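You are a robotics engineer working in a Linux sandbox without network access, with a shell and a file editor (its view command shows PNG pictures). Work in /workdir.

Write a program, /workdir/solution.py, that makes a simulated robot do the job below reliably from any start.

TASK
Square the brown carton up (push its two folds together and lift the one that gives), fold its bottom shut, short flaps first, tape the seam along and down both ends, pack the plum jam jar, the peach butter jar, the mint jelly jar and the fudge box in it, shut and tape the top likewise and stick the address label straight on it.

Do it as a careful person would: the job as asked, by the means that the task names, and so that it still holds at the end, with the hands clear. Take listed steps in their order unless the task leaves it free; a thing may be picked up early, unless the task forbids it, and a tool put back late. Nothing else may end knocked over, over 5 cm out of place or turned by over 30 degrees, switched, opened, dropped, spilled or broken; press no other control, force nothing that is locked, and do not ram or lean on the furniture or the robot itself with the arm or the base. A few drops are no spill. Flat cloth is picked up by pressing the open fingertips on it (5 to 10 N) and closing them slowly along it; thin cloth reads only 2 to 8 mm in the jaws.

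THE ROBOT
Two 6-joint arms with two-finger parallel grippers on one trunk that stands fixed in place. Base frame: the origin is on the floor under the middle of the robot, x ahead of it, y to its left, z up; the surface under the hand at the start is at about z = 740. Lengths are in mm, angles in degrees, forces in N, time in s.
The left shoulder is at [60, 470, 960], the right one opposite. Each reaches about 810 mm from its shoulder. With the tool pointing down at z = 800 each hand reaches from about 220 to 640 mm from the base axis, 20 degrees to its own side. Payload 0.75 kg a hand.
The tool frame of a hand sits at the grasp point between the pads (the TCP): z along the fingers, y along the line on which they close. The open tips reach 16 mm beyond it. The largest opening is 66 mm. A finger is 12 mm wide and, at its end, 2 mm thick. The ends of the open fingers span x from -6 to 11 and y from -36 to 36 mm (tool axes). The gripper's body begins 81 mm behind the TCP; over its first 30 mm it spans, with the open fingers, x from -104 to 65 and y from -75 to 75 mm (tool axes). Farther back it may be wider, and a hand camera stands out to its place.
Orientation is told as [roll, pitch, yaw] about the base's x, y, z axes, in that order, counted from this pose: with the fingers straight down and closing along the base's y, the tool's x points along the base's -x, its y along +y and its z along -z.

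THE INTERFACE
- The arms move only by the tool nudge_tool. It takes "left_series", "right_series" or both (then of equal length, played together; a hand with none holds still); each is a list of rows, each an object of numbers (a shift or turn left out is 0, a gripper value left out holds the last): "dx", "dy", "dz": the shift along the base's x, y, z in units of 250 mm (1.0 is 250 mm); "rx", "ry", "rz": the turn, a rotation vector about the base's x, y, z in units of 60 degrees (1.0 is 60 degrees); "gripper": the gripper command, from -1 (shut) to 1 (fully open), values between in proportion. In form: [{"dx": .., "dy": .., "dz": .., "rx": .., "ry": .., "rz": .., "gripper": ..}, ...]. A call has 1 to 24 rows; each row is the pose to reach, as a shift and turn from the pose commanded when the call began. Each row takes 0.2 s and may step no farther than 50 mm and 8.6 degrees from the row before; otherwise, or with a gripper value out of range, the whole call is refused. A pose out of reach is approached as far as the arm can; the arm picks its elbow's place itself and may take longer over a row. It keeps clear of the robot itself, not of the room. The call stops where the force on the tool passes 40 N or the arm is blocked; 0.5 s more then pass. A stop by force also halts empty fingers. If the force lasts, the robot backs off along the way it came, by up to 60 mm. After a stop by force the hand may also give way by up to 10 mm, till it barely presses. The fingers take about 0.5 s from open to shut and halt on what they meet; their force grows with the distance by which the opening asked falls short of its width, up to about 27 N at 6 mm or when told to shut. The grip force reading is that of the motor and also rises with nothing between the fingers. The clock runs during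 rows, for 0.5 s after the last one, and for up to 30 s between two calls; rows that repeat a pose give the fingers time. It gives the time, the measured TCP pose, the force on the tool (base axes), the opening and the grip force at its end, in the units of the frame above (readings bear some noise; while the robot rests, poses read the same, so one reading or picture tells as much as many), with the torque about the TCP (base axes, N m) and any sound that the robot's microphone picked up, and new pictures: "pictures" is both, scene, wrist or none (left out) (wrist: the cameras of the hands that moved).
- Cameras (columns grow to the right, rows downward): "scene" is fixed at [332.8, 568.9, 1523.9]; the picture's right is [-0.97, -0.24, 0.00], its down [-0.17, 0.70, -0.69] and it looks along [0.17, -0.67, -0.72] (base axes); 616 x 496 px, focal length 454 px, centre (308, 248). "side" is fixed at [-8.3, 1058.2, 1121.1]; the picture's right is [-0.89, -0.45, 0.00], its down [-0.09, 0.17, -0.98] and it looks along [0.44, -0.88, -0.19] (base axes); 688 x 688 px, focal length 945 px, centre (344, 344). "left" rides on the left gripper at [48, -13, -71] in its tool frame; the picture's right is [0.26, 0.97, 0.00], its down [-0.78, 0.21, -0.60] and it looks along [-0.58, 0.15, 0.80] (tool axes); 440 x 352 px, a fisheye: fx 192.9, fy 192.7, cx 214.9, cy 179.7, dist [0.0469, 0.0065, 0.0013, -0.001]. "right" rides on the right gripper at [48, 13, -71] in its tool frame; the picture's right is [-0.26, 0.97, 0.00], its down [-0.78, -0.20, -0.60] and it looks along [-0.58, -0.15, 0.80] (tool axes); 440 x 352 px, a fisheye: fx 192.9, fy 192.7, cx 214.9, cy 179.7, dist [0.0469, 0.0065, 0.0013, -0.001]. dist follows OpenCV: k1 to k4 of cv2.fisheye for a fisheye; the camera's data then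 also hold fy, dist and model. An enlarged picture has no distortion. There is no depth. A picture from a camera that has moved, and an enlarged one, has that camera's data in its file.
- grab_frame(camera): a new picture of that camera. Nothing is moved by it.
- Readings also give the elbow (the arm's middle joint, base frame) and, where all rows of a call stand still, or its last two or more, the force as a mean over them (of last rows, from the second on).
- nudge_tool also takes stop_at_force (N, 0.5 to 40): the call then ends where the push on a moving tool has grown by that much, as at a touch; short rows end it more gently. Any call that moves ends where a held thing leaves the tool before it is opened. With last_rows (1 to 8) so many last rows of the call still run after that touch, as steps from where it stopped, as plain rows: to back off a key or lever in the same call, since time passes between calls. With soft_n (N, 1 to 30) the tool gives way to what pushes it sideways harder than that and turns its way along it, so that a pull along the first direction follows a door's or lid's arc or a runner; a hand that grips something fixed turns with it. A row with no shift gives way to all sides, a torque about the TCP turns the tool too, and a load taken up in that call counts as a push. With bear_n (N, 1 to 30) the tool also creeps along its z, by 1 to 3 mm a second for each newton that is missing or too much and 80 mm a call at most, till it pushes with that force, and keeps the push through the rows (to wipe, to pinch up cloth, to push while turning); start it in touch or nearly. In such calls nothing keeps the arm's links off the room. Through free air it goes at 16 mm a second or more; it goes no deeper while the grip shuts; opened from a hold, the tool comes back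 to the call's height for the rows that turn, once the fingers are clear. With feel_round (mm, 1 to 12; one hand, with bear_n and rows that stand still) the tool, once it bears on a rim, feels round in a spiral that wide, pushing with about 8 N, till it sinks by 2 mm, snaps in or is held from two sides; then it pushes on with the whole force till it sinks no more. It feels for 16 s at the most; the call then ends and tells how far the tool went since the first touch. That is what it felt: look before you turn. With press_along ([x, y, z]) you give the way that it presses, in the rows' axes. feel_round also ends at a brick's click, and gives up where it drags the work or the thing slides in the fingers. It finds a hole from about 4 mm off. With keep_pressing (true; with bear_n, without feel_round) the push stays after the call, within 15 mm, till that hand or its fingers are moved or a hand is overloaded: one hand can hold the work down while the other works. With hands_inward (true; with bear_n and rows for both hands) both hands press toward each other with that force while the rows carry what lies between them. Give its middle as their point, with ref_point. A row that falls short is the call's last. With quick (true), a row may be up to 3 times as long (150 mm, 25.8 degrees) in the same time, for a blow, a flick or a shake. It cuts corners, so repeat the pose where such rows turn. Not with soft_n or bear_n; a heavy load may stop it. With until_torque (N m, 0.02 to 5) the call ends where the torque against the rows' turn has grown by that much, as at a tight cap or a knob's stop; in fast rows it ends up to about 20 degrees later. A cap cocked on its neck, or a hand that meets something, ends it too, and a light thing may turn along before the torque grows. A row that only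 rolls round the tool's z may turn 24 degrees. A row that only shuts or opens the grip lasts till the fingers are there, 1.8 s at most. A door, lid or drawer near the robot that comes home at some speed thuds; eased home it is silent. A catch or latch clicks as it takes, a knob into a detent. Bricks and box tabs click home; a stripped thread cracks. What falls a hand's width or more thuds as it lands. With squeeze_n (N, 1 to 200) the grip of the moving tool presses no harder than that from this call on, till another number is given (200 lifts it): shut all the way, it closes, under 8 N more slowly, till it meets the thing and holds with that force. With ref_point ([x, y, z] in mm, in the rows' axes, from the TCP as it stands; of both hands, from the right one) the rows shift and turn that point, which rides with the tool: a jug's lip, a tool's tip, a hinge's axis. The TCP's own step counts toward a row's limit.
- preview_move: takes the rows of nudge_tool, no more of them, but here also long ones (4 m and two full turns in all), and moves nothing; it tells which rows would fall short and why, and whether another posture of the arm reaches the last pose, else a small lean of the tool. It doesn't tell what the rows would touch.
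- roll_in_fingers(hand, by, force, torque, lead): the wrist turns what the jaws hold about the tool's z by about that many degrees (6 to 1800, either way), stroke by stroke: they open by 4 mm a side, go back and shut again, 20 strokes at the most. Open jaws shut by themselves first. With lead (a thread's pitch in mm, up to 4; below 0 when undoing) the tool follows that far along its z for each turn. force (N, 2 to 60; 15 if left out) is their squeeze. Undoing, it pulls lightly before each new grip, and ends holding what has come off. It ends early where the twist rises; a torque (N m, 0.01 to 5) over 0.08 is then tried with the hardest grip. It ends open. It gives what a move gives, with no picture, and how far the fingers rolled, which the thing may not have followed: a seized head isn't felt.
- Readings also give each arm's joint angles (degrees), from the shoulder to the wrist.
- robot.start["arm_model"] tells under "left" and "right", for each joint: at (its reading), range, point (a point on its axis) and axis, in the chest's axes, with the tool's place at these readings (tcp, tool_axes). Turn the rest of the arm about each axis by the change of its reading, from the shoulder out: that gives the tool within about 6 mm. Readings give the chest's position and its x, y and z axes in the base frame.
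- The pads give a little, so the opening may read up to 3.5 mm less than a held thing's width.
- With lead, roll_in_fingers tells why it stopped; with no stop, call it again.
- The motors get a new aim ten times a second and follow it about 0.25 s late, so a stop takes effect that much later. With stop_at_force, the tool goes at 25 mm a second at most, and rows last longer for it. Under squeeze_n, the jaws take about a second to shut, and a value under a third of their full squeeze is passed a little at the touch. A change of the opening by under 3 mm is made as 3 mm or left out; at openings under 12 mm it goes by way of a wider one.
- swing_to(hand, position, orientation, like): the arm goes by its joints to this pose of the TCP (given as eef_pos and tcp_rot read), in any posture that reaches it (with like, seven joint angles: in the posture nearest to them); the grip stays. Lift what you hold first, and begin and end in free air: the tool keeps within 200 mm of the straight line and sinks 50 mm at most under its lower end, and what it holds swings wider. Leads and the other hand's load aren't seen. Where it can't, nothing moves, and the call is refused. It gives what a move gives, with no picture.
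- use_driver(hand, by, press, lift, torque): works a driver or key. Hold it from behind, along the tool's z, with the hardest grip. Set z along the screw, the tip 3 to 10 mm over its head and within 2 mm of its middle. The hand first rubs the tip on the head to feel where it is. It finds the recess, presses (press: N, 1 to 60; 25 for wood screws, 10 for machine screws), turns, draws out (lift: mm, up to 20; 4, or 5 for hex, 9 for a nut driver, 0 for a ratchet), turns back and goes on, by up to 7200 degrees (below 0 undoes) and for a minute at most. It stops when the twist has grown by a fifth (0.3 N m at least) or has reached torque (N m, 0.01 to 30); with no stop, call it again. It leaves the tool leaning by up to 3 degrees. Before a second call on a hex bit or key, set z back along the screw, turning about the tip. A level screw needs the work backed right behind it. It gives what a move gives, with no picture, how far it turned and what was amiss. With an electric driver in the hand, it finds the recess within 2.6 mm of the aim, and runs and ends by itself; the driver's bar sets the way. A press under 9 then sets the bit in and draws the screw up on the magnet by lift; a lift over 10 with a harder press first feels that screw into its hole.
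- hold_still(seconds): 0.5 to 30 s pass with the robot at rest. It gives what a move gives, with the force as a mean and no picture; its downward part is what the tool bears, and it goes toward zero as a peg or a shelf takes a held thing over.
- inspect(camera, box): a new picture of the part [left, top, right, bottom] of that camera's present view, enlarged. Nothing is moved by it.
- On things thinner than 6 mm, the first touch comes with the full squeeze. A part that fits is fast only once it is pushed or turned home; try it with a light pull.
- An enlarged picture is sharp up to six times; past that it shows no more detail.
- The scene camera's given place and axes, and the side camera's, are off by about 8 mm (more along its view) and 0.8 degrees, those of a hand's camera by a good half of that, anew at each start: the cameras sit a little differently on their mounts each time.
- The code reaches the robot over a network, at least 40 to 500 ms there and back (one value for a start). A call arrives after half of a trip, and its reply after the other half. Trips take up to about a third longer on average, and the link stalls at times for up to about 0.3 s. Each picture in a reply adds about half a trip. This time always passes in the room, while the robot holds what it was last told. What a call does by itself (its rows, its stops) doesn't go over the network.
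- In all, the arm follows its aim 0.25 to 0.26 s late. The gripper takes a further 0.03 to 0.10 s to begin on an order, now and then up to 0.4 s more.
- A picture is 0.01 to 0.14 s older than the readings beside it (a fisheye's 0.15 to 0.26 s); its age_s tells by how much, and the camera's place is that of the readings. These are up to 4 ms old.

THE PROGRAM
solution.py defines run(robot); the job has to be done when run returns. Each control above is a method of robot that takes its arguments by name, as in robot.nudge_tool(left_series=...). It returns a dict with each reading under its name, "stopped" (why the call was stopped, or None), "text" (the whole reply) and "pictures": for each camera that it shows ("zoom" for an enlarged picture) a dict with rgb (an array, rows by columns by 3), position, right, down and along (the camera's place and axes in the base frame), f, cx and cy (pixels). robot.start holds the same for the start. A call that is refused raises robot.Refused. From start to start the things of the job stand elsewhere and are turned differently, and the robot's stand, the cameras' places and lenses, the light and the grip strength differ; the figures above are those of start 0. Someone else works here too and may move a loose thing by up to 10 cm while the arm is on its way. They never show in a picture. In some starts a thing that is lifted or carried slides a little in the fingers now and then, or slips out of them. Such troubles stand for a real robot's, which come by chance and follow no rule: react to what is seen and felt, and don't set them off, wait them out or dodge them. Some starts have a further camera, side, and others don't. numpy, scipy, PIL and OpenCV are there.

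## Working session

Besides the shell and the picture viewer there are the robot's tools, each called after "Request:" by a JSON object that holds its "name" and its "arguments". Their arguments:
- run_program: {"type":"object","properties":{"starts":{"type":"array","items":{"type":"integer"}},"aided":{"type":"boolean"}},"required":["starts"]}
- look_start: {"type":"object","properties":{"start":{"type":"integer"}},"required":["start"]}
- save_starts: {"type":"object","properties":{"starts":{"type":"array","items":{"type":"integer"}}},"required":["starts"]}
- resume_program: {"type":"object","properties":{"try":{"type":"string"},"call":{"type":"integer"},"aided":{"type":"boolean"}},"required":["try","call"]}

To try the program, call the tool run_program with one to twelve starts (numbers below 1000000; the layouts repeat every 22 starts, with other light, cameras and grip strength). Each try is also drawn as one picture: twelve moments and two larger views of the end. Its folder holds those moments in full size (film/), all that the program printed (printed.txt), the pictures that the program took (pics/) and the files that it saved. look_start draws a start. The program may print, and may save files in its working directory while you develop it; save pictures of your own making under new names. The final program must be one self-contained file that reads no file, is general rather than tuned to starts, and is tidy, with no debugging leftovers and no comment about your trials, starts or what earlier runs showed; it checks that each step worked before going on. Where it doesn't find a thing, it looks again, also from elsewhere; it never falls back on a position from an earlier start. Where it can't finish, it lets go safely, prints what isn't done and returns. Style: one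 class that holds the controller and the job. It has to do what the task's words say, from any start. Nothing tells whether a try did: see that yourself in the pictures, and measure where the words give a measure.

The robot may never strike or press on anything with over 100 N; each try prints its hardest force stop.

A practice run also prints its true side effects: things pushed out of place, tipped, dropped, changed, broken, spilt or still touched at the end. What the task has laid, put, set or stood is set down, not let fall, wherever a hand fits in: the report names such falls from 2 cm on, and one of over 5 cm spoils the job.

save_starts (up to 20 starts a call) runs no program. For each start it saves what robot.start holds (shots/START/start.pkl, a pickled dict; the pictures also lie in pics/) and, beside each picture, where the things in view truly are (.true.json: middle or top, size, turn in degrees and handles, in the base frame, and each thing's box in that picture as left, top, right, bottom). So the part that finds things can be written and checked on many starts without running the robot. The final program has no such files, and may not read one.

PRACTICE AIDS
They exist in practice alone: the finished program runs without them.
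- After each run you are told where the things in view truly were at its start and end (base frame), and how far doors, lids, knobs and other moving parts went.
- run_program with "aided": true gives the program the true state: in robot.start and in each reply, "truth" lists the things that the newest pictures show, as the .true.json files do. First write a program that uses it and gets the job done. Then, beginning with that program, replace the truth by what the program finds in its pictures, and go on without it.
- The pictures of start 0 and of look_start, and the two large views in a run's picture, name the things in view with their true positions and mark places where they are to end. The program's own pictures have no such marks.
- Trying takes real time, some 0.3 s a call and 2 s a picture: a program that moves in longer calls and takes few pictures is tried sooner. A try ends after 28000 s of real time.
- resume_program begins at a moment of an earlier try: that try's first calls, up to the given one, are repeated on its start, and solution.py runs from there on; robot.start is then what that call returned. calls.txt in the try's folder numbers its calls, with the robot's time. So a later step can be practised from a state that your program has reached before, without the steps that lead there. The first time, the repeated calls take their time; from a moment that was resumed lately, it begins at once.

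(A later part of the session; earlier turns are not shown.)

```bash
cd /workdir && cat src/k_open.py src/p_label.py
```

```text
    # ------------------------------------------------------------------ opening the carton

    def at(self, x, y, z, rot, *opening):
        """Fingertips at a place in the carton's frame."""
        centre, yaw = self.things[CARTON]
        return tips_at(centre + rz(yaw) @ vec(x, y, z), rz(yaw) @ rot, *opening)

    def gap(self):
        """The y of the gun's left side and of the feeder's right side."""
        (gun, _), (feeder, yaw) = self.things[GUN], self.things[FEEDER]
        return gun[1] + 65, feeder[1] - np.abs(cos_sin(yaw)).sum() * 60

    def work_place(self):
        """Where the carton stands for taping and packing."""
        low, high = self.gap()
        return vec(400, max(min(-5, high - 190), low + 130, -35), 0)

    @staticmethod
    def on_fold(k, inward, z, lean=None):
        """Place and attitude of open fingers at the flat carton's left (1) or right (-1) fold."""
        lean = 14.5 - 1.5 * k if lean is None else lean
        return 0, k * (HALF_FLAT - inward), z + 10.5 * cos_sin(lean)[1], hand(-k * 90, 90 - lean)

    def next_stop(self, yaw):
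        """Where the flat carton is slid to: far turns are made where there is most room."""
        place, heading = self.flat_place
        if abs(yaw - heading) > 58:
            return vec(430, sum(self.gap()) / 2, TABLE), yaw + np.sign(heading - yaw) * 58
        return place, heading

    def fold_room(self, centre, yaw):
        """How clear of gun and feeder the flat carton is, with a hand beside each fold."""
        shape = np.vstack([rectangle(122, 174), rectangle(70, 110)] + [
            hand_outline(side, tips_at(vec(x, y, z), rot), 66)
            for side, k in SIGN.items() for x, y, z, rot in [self.on_fold(k, -12, 0)]])
        return self.clearance(shape @ rz(yaw).T + centre, (CARTON,) + ITEMS)

    def plan_squaring(self):
        """Chooses where the flat carton is to lie, and notes what it sweeps on its way there."""
        self.flat_place = min(
            ((vec(x, y, TABLE), yaw) for x, y, yaw in itertools.product(
                range(375, 511, 15), range(-120, 161, 8), range(-15, 16, 5))),
            key=lambda place: (5 * max(0, 15 - self.fold_room(*place)) + abs(place[0][0] - 450) / 6
                               + abs(place[0][1]) / 10 + abs(place[1]) / 2))
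        centre, yaw = self.things[CARTON]
        self.swept = rectangle(122, 240) @ rz(self.flat_place[1]).T + self.flat_place[0]
        while True:
            place, heading = self.next_stop(yaw)
            self.swept = np.vstack([self.swept] + [
                rectangle(122, 174) @ rz(yaw + (heading - yaw) * t).T + centre + (place - centre) * t
                for t in np.linspace(.2, 1, 5)])
            centre, yaw = place, heading
            if yaw == self.flat_place[1]:
                return

    def line_up_flat(self):
        """Slides the flat carton, under both hands, to where its folds can be got at."""
        for _ in range(12):
            centre, yaw = self.find_carton('flat')
            place, heading = self.next_stop(yaw)
            shift, turn = place - centre, heading - yaw
            self.trace('room', round(self.fold_room(centre, yaw)), place, heading)
            if (abs(turn) < 7 and np.linalg.norm(shift) < 20
                    and self.fold_room(centre, yaw) > min(9, self.fold_room(place, heading) - 4)):
                return
            if abs(turn) < 8 and np.linalg.norm(shift) < 20:  # the soft arms take up much of a small drag
                shift, turn = shift * 1.7, turn * 1.7

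            def spot(k, t, z):
                point = centre + shift * t + rz(turn * (t - .5)) @ Y * k * 72 + Z * z
                return within_reach(SIDE[k], tips_at(point, hand(-k * 90, 70), 0))

            self.both(lambda k: [spot(k, 0, 130), spot(k, 0, 30)])
            self.settle(*SIGN)
            self.both(lambda k: [spot(k, 0, 1)], speed=40)
            self.both(lambda k: [spot(k, t, 1) for t in (.25, .5, .75, 1)], speed=50)
            self.trace('dragged')
            self.both(lambda k: [spot(k, 1, 18)], speed=15)
            self.both(lambda k: [spot(k, 1, 130)])
        raise Unfinished('the flat carton would not slide into place')

    def fold(self, k, inward, z, lean=None):
        return self.at(*self.on_fold(k, inward, z + self.floor[k], lean), 66)

    def over_fold(self, inward, z, lean, depth=14):
        """The right fingers against their fold, with the tips some way below it."""
        c, s = cos_sin(FINGER_TAPER - lean)
        return within_reach('right', self.fold(-1, inward - depth * s, z - depth * c, lean))

    def raised(self, k, angle, z=8, off=0):
        """A hand at its fold when the short walls have risen by this angle."""
        c, s = cos_sin(angle)
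        if k > 0:
            return self.fold(k, 6 + z * c / s - off, z, max(13, angle - 39))
        return self.over_fold(9 + 145 * (1 - c) - off, 4 + 145 * s,
                              np.interp(angle, (38, 56, 90), (6, -3, -10)), np.clip(angle - 32, 6, 14))

    def feel_floor(self, *sides):
        """Touches the table beside the flat carton's folds, to know its height for each hand."""
        self.floor = {1: 0, -1: 0}
        self.move(**{s: [self.fold(SIGN[s], 0, 130), self.fold(SIGN[s], -15, 16)] for s in sides})
        self.settle(*sides)
        self.move(**{s: [self.fold(SIGN[s], -15, -5)] for s in sides}, speed=30)
        self.floor.update({SIGN[s]: self.pose(s)[0][2] - self.fold(SIGN[s], 0, 0)[0][2] for s in sides})
        self.trace('floor', vec(*self.floor.values()))

    def break_flat(self):
        """Pushes the folds together and lifts the right one. False if the walls stay flat.

        They give only when the fingertips meet the folds at their very hinges: the left one on
        the table, the right one a few millimetres over it. Too high, they ride over the fold.
        """
        def pushing(k, inward, lift=0):
            return self.fold(k, inward, .3 if k > 0 else self.fold_height + lift)

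        self.feel_floor(*SIGN)
        self.both(lambda k: [self.fold(k, -17, 12), pushing(k, -9)], speed=30)
        self.settle(*SIGN, within=.6)
        self.both(lambda k: [pushing(k, -3)], speed=25)
        self.settle(*SIGN, within=.6)
        self.both(lambda k: [pushing(k, 0), pushing(k, 9, 4)], speed=25)
        flat = self.span()
        self.trace('flat', round(flat))
        if flat > 2 * HALF_FLAT - 5:
            self.both(lambda k: [pushing(k, 10, 28), pushing(k, 19, 28), pushing(k, 19, 68)], speed=20)
        self.trace('gave', round(flat - self.span()), self.fold_height)
        if 3 < flat - self.span() < 21:
            return True
        self.fold_height += -1 if self.span() < 2 * HALF_FLAT - 5 else .8
        self.both(lambda k: [pushing(k, 6, 3), pushing(k, -12, 3), self.fold(k, -12, 130)], speed=50)
        return False

    def take_folds(self, angle):
        """Brings the hands to the folds of a carton that stands partly open."""
        centre, yaw = self.things[CARTON]
        self.things[CARTON] = centre - rz(yaw) @ Y * 72, yaw
        self.feel_floor('left')
        point, rot, opening = self.raised(-1, angle, off=25)
        self.go('right', within_reach('right', (point + Z * 80, rot, opening)))
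        self.both(lambda k: [self.raised(k, angle, .3, 20)], speed=50)
        self.settle(*SIGN, within=1)
        self.both(lambda k: [self.raised(k, angle, .3)], speed=25)

    def bend_over(self, begun):
        """Raises the walls, slides the carton to the middle and bends them past square."""
        def bent(k, angle):
            c, s = cos_sin(angle)
            if k > 0:
                return self.fold(k, 6 + 200 * (1 - c), 6 + 200 * s, 51 + angle * .3)
            return self.over_fold(154 - min(angle, 10) / 2, 149, angle * .48 - 10)

        self.both(lambda k: [self.raised(k, max(angle, begun), .3) for angle in (38, 47, 56)], speed=50)
        self.both(lambda k: [self.raised(k, 62)])
        low, high = self.gap()
        middle = vec(455, np.clip(0, low + 145, high - 240), TABLE)
        self.things[CARTON] = middle - Y * 72, 0
        self.both(lambda k: [self.raised(k, 62)], speed=50, turn=15)
        self.both(lambda k: [self.raised(k, angle) for angle in (71, 80, 90)]
                  + [bent(k, angle) for angle in (4, 10, 20, 30, 40, 50)], speed=50)
        self.trace('bent')
        self.both(lambda k: [bent(k, angle) for angle in (40, 30, 20, 10, 0)], speed=60)
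        self.move(left=[self.shifted('left', vec(0, 25, 10)), self.shifted('left', vec(0, 50, 170))],
                  right=[self.shifted('right', vec(0, -50, 0)), self.shifted('right', vec(0, -70, 70))],
                  speed=80)
        self.shape, self.things[CARTON] = 'tube', (middle, 0)

    def square_up(self):
        self.find_carton('tube')
        if self.skew < 28:
            return True
        if self.skew < 78:
            self.take_folds(90 - self.skew)
            self.bend_over(90 - self.skew)
        else:
            self.line_up_flat()
            if self.break_flat():
                self.bend_over(30)
        return False

    def stand_up(self):
        """Takes the open carton by both short bottom flaps and stands it on its top end."""
        centre, yaw = self.find_carton('tube', 'inverted')
        if self.shape == 'inverted':
            return True
        middle = centre + rz(yaw) @ (rx(self.skew) @ Z * HALF_WIDTH + Z * 1.5)
        place = self.work_place() * (0, .5, 0) + X * 390

        def flap(k, t, height, back=0, *opening):
            axes = rz(yaw * (1 - t)) @ ry(90 * t)
            skewed = axes @ rx(self.skew * max(1 - 2 * t, 0))
            rot = axes @ hand(0, 17 + back / 9)
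            point = middle + (place - middle) * min(1.5 * t, 1)
            point = vec(*point[:2], height) + axes @ Y * k * HALF_LENGTH + skewed @ vec(-85, 0, 30)
            return (point - rot[:, 2] * back, rot) + opening

        for side, k in SIGN.items():
            self.swing(side, flap(k, 0, middle[2] + 80, 70), flap(k, 0, middle[2]), flap(k, 1, 878))
        self.both(lambda k: [flap(k, 0, middle[2], 60, 50)])
        self.settle(*SIGN)
        self.both(lambda k: [flap(k, 0, middle[2])], speed=70)
        self.both(lambda k: [flap(k, 0, middle[2], 0, 0)], hold=4)
        self.trace('pinched')
        expect(all(.8 < self.opening(side) < 8 for side in SIGN), 'a short flap was not gripped')
        self.both(lambda k: [flap(k, t, z) for t, z in ((.17, 860), (.45, 888), (.72, 895), (1, 878))],
                  speed=100)
        self.both(lambda k: [flap(k, 1, 858)], speed=40)
        self.trace('stood')
        self.both(lambda k: [flap(k, 1, 861, 0, 40)], hold=3)
        self.move(**{side: [self.shifted(side, Z * 10), within_reach(side, self.shifted(side, Z * 75))]
                     for side in SIGN})
        self.shape, self.things[CARTON] = 'inverted', (place, -90)
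        return False

    def crease(self):
        """Bends both short bottom flaps right in and holds them there, so that they stay shut."""
        def straddle(k, out, z, lean, opening):
            return self.at(-k * out, 7, z - 4, rz(90) @ rx(-k * lean) @ DOWN, opening)

        def push(k, angle, radius, lean, off=0):
            out, z = on_flap(HALF_LENGTH, angle, radius, off)
            c, s = cos_sin(lean)
            return straddle(k, out + 30 * c, z - 30 * s, lean, 60)

        # The light carton slides unless both flaps push back alike, or one hand holds it first.
        near, far = self.bends[2:]
        turns = [(1, -1)] if abs(near - far) < 25 else [(1,), (-1,)] if near > far else [(-1,), (1,)]
        self.both(lambda k: [push(k, 0, 120, 20, 30), push(k, 0, 50, 20, 25)])
        self.settle(*SIGN)
        for hands in turns:
            self.move(**{SIDE[k]: [push(k, *way) for way in (
                (0, 50, 20), (25, 50, 15), (50, 46, 10), (75, 42, 5), (100, 38, 5), (125, 35, 5))]
                for k in hands}, speed=60)
            self.trace('pushed')
            for opening in (30, 16, 8, 8):
                with contextlib.suppress(Slipped):
                    self.move(**{SIDE[k]: [straddle(k, 104 - opening / 2, -25, 5, opening)]
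                                 for k in hands}, speed=30, hold=1)
        self.call(self.robot.hold_still, seconds=min(8 + 10 * self.tries, 30))
        self.trace('creased')
        self.both(lambda k: [straddle(k, 85, -22, 5, 60), straddle(k, 85, 50, 10, 60),
                             straddle(k, 100, 110, 15, 60)], speed=60)

    def fold_short_flaps(self):
        self.find_carton('inverted')
        if min(self.bends[2:]) > 89 - 3 * self.tries:
            return True
        self.crease()
        return False

    # ------------------------------------------------------------------ labelling

    @staticmethod
    def label_corner(heading):
        """Where the fingertips go on the label, so that the fingers keep off the feeder."""
        return vec(min(-49, -38.5 + .15 * heading), 22, 0)

    def label_pinch(self, heading, pitch, up=0, back=0):
        """The left hand on the corner of the label that stands out from the feeder."""
        centre, yaw = self.things[LABEL]
        axes = rz(yaw + 90)
        point = centre + axes @ (self.label_corner(heading) + Z * up - rz(heading) @ X * back)
        return tips_at(point, axes @ hand(heading, pitch, -90))

    def take_label(self):
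        """Peels the label off the feeder. Gives the hand's heading against the label's length."""
        def cost(way):
            poses = [self.label_pinch(*way, 0, back) for back in (0, 30)]
            wrists = [point - rot[:, 2] * HAND for point, rot in poses]
            room = min(max(x - 205, z - 930) for x, _, z in wrists)
            joints = min(joint_room(self.postures('left', pose)[0])
                         for pose in poses + [self.label_pinch(*way, 110, 60)])
            return 4 * max(0, 20 - room) + 5 * max(0, 14 - joints) + abs(way[0] + 70) + 3 * way[1]

        self.search(LABEL, 'left')
        heading, pitch = min(itertools.product(range(-90, -39, 10), (15, 25, 35)), key=cost)
        self.swing('left', self.label_pinch(heading, pitch, 110, 60), self.label_pinch(heading, pitch),
                   self.at(-49, 51, 20, hand(heading, 15, -90)))
        self.go('left', self.label_pinch(heading, pitch, 55, 35) + (24 if pitch < 20 else 30,))
        expect(self.still_there(LABEL, 'left'), 'the label had moved')
        self.go('left', self.label_pinch(heading, pitch, 0, 30))
        self.settle('left')
        self.go('left', self.label_pinch(heading, pitch), speed=30)
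        self.grip('left', 0)
        self.trace('label', heading, pitch)
        point, rot = self.goal('left')
        room = np.clip((point - rot[:, 2] * HAND)[0] - 235, 0, 60)
        back = rz(self.things[LABEL][1]) @ -Y * room
        self.go('left', *[self.shifted('left', back * part + Z * up)
                          for part, up in ((0, 15), (.35, 40), (1, 80), (1, 130))], speed=30)
        return heading

    def stick_label(self):
        """Lays the label on the left top flap, along the seam, and presses it on."""
        centre, yaw = self.find_carton('upright')
        found = self.locate(STUCK, self.views, centre, (50, 60), yaw + np.arange(-110, -69, 10))
        self.trace('! stuck', round(found[0], 2), rz(-yaw) @ (found[1] - centre), found[2] + 90 - yaw)
        if found[0] > LIKENESS[STUCK]:
            return True
        heading = self.take_label()

        def laid(z, pitch, droop):
            return self.at(*self.label_corner(heading) + (0, 27, z), ry(-droop) @ hand(heading, pitch, -90))

        def dab(x, y, z):
            return self.at(x, y, z, hand(90, 60), 50)

        self.swing('right', dab(0, -60, 150)[:2])
        self.go('left', laid(105, 8, 15))
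        self.settle('left')
        self.go('left', laid(40, 8, 15), laid(25, 8, 12), laid(14, 12, 5), laid(7, 15, 0), speed=30)
        self.go('right', dab(22, 22, 30))
        self.go('right', dab(22, 22, -6), speed=40)
        self.trace('pressed')
        self.grip('left', 14)
        self.shift('left', -40 * self.goal('left')[1][:, 2], speed=30)
        self.shift('left', vec(0, 60, 100), 66)
        for x, y in ((22, 57), (22, 5), (-22, 5), (-22, 30), (-22, 57)):
            self.go('right', self.shifted('right', Z * 26), dab(x, y, 20), dab(x, y, -6), speed=70)
        self.shift('right', vec(0, -80, 120), 66)
        return False
```

```bash
cd /workdir && cp -r src old/src_run130
```

```text
(no output)
```

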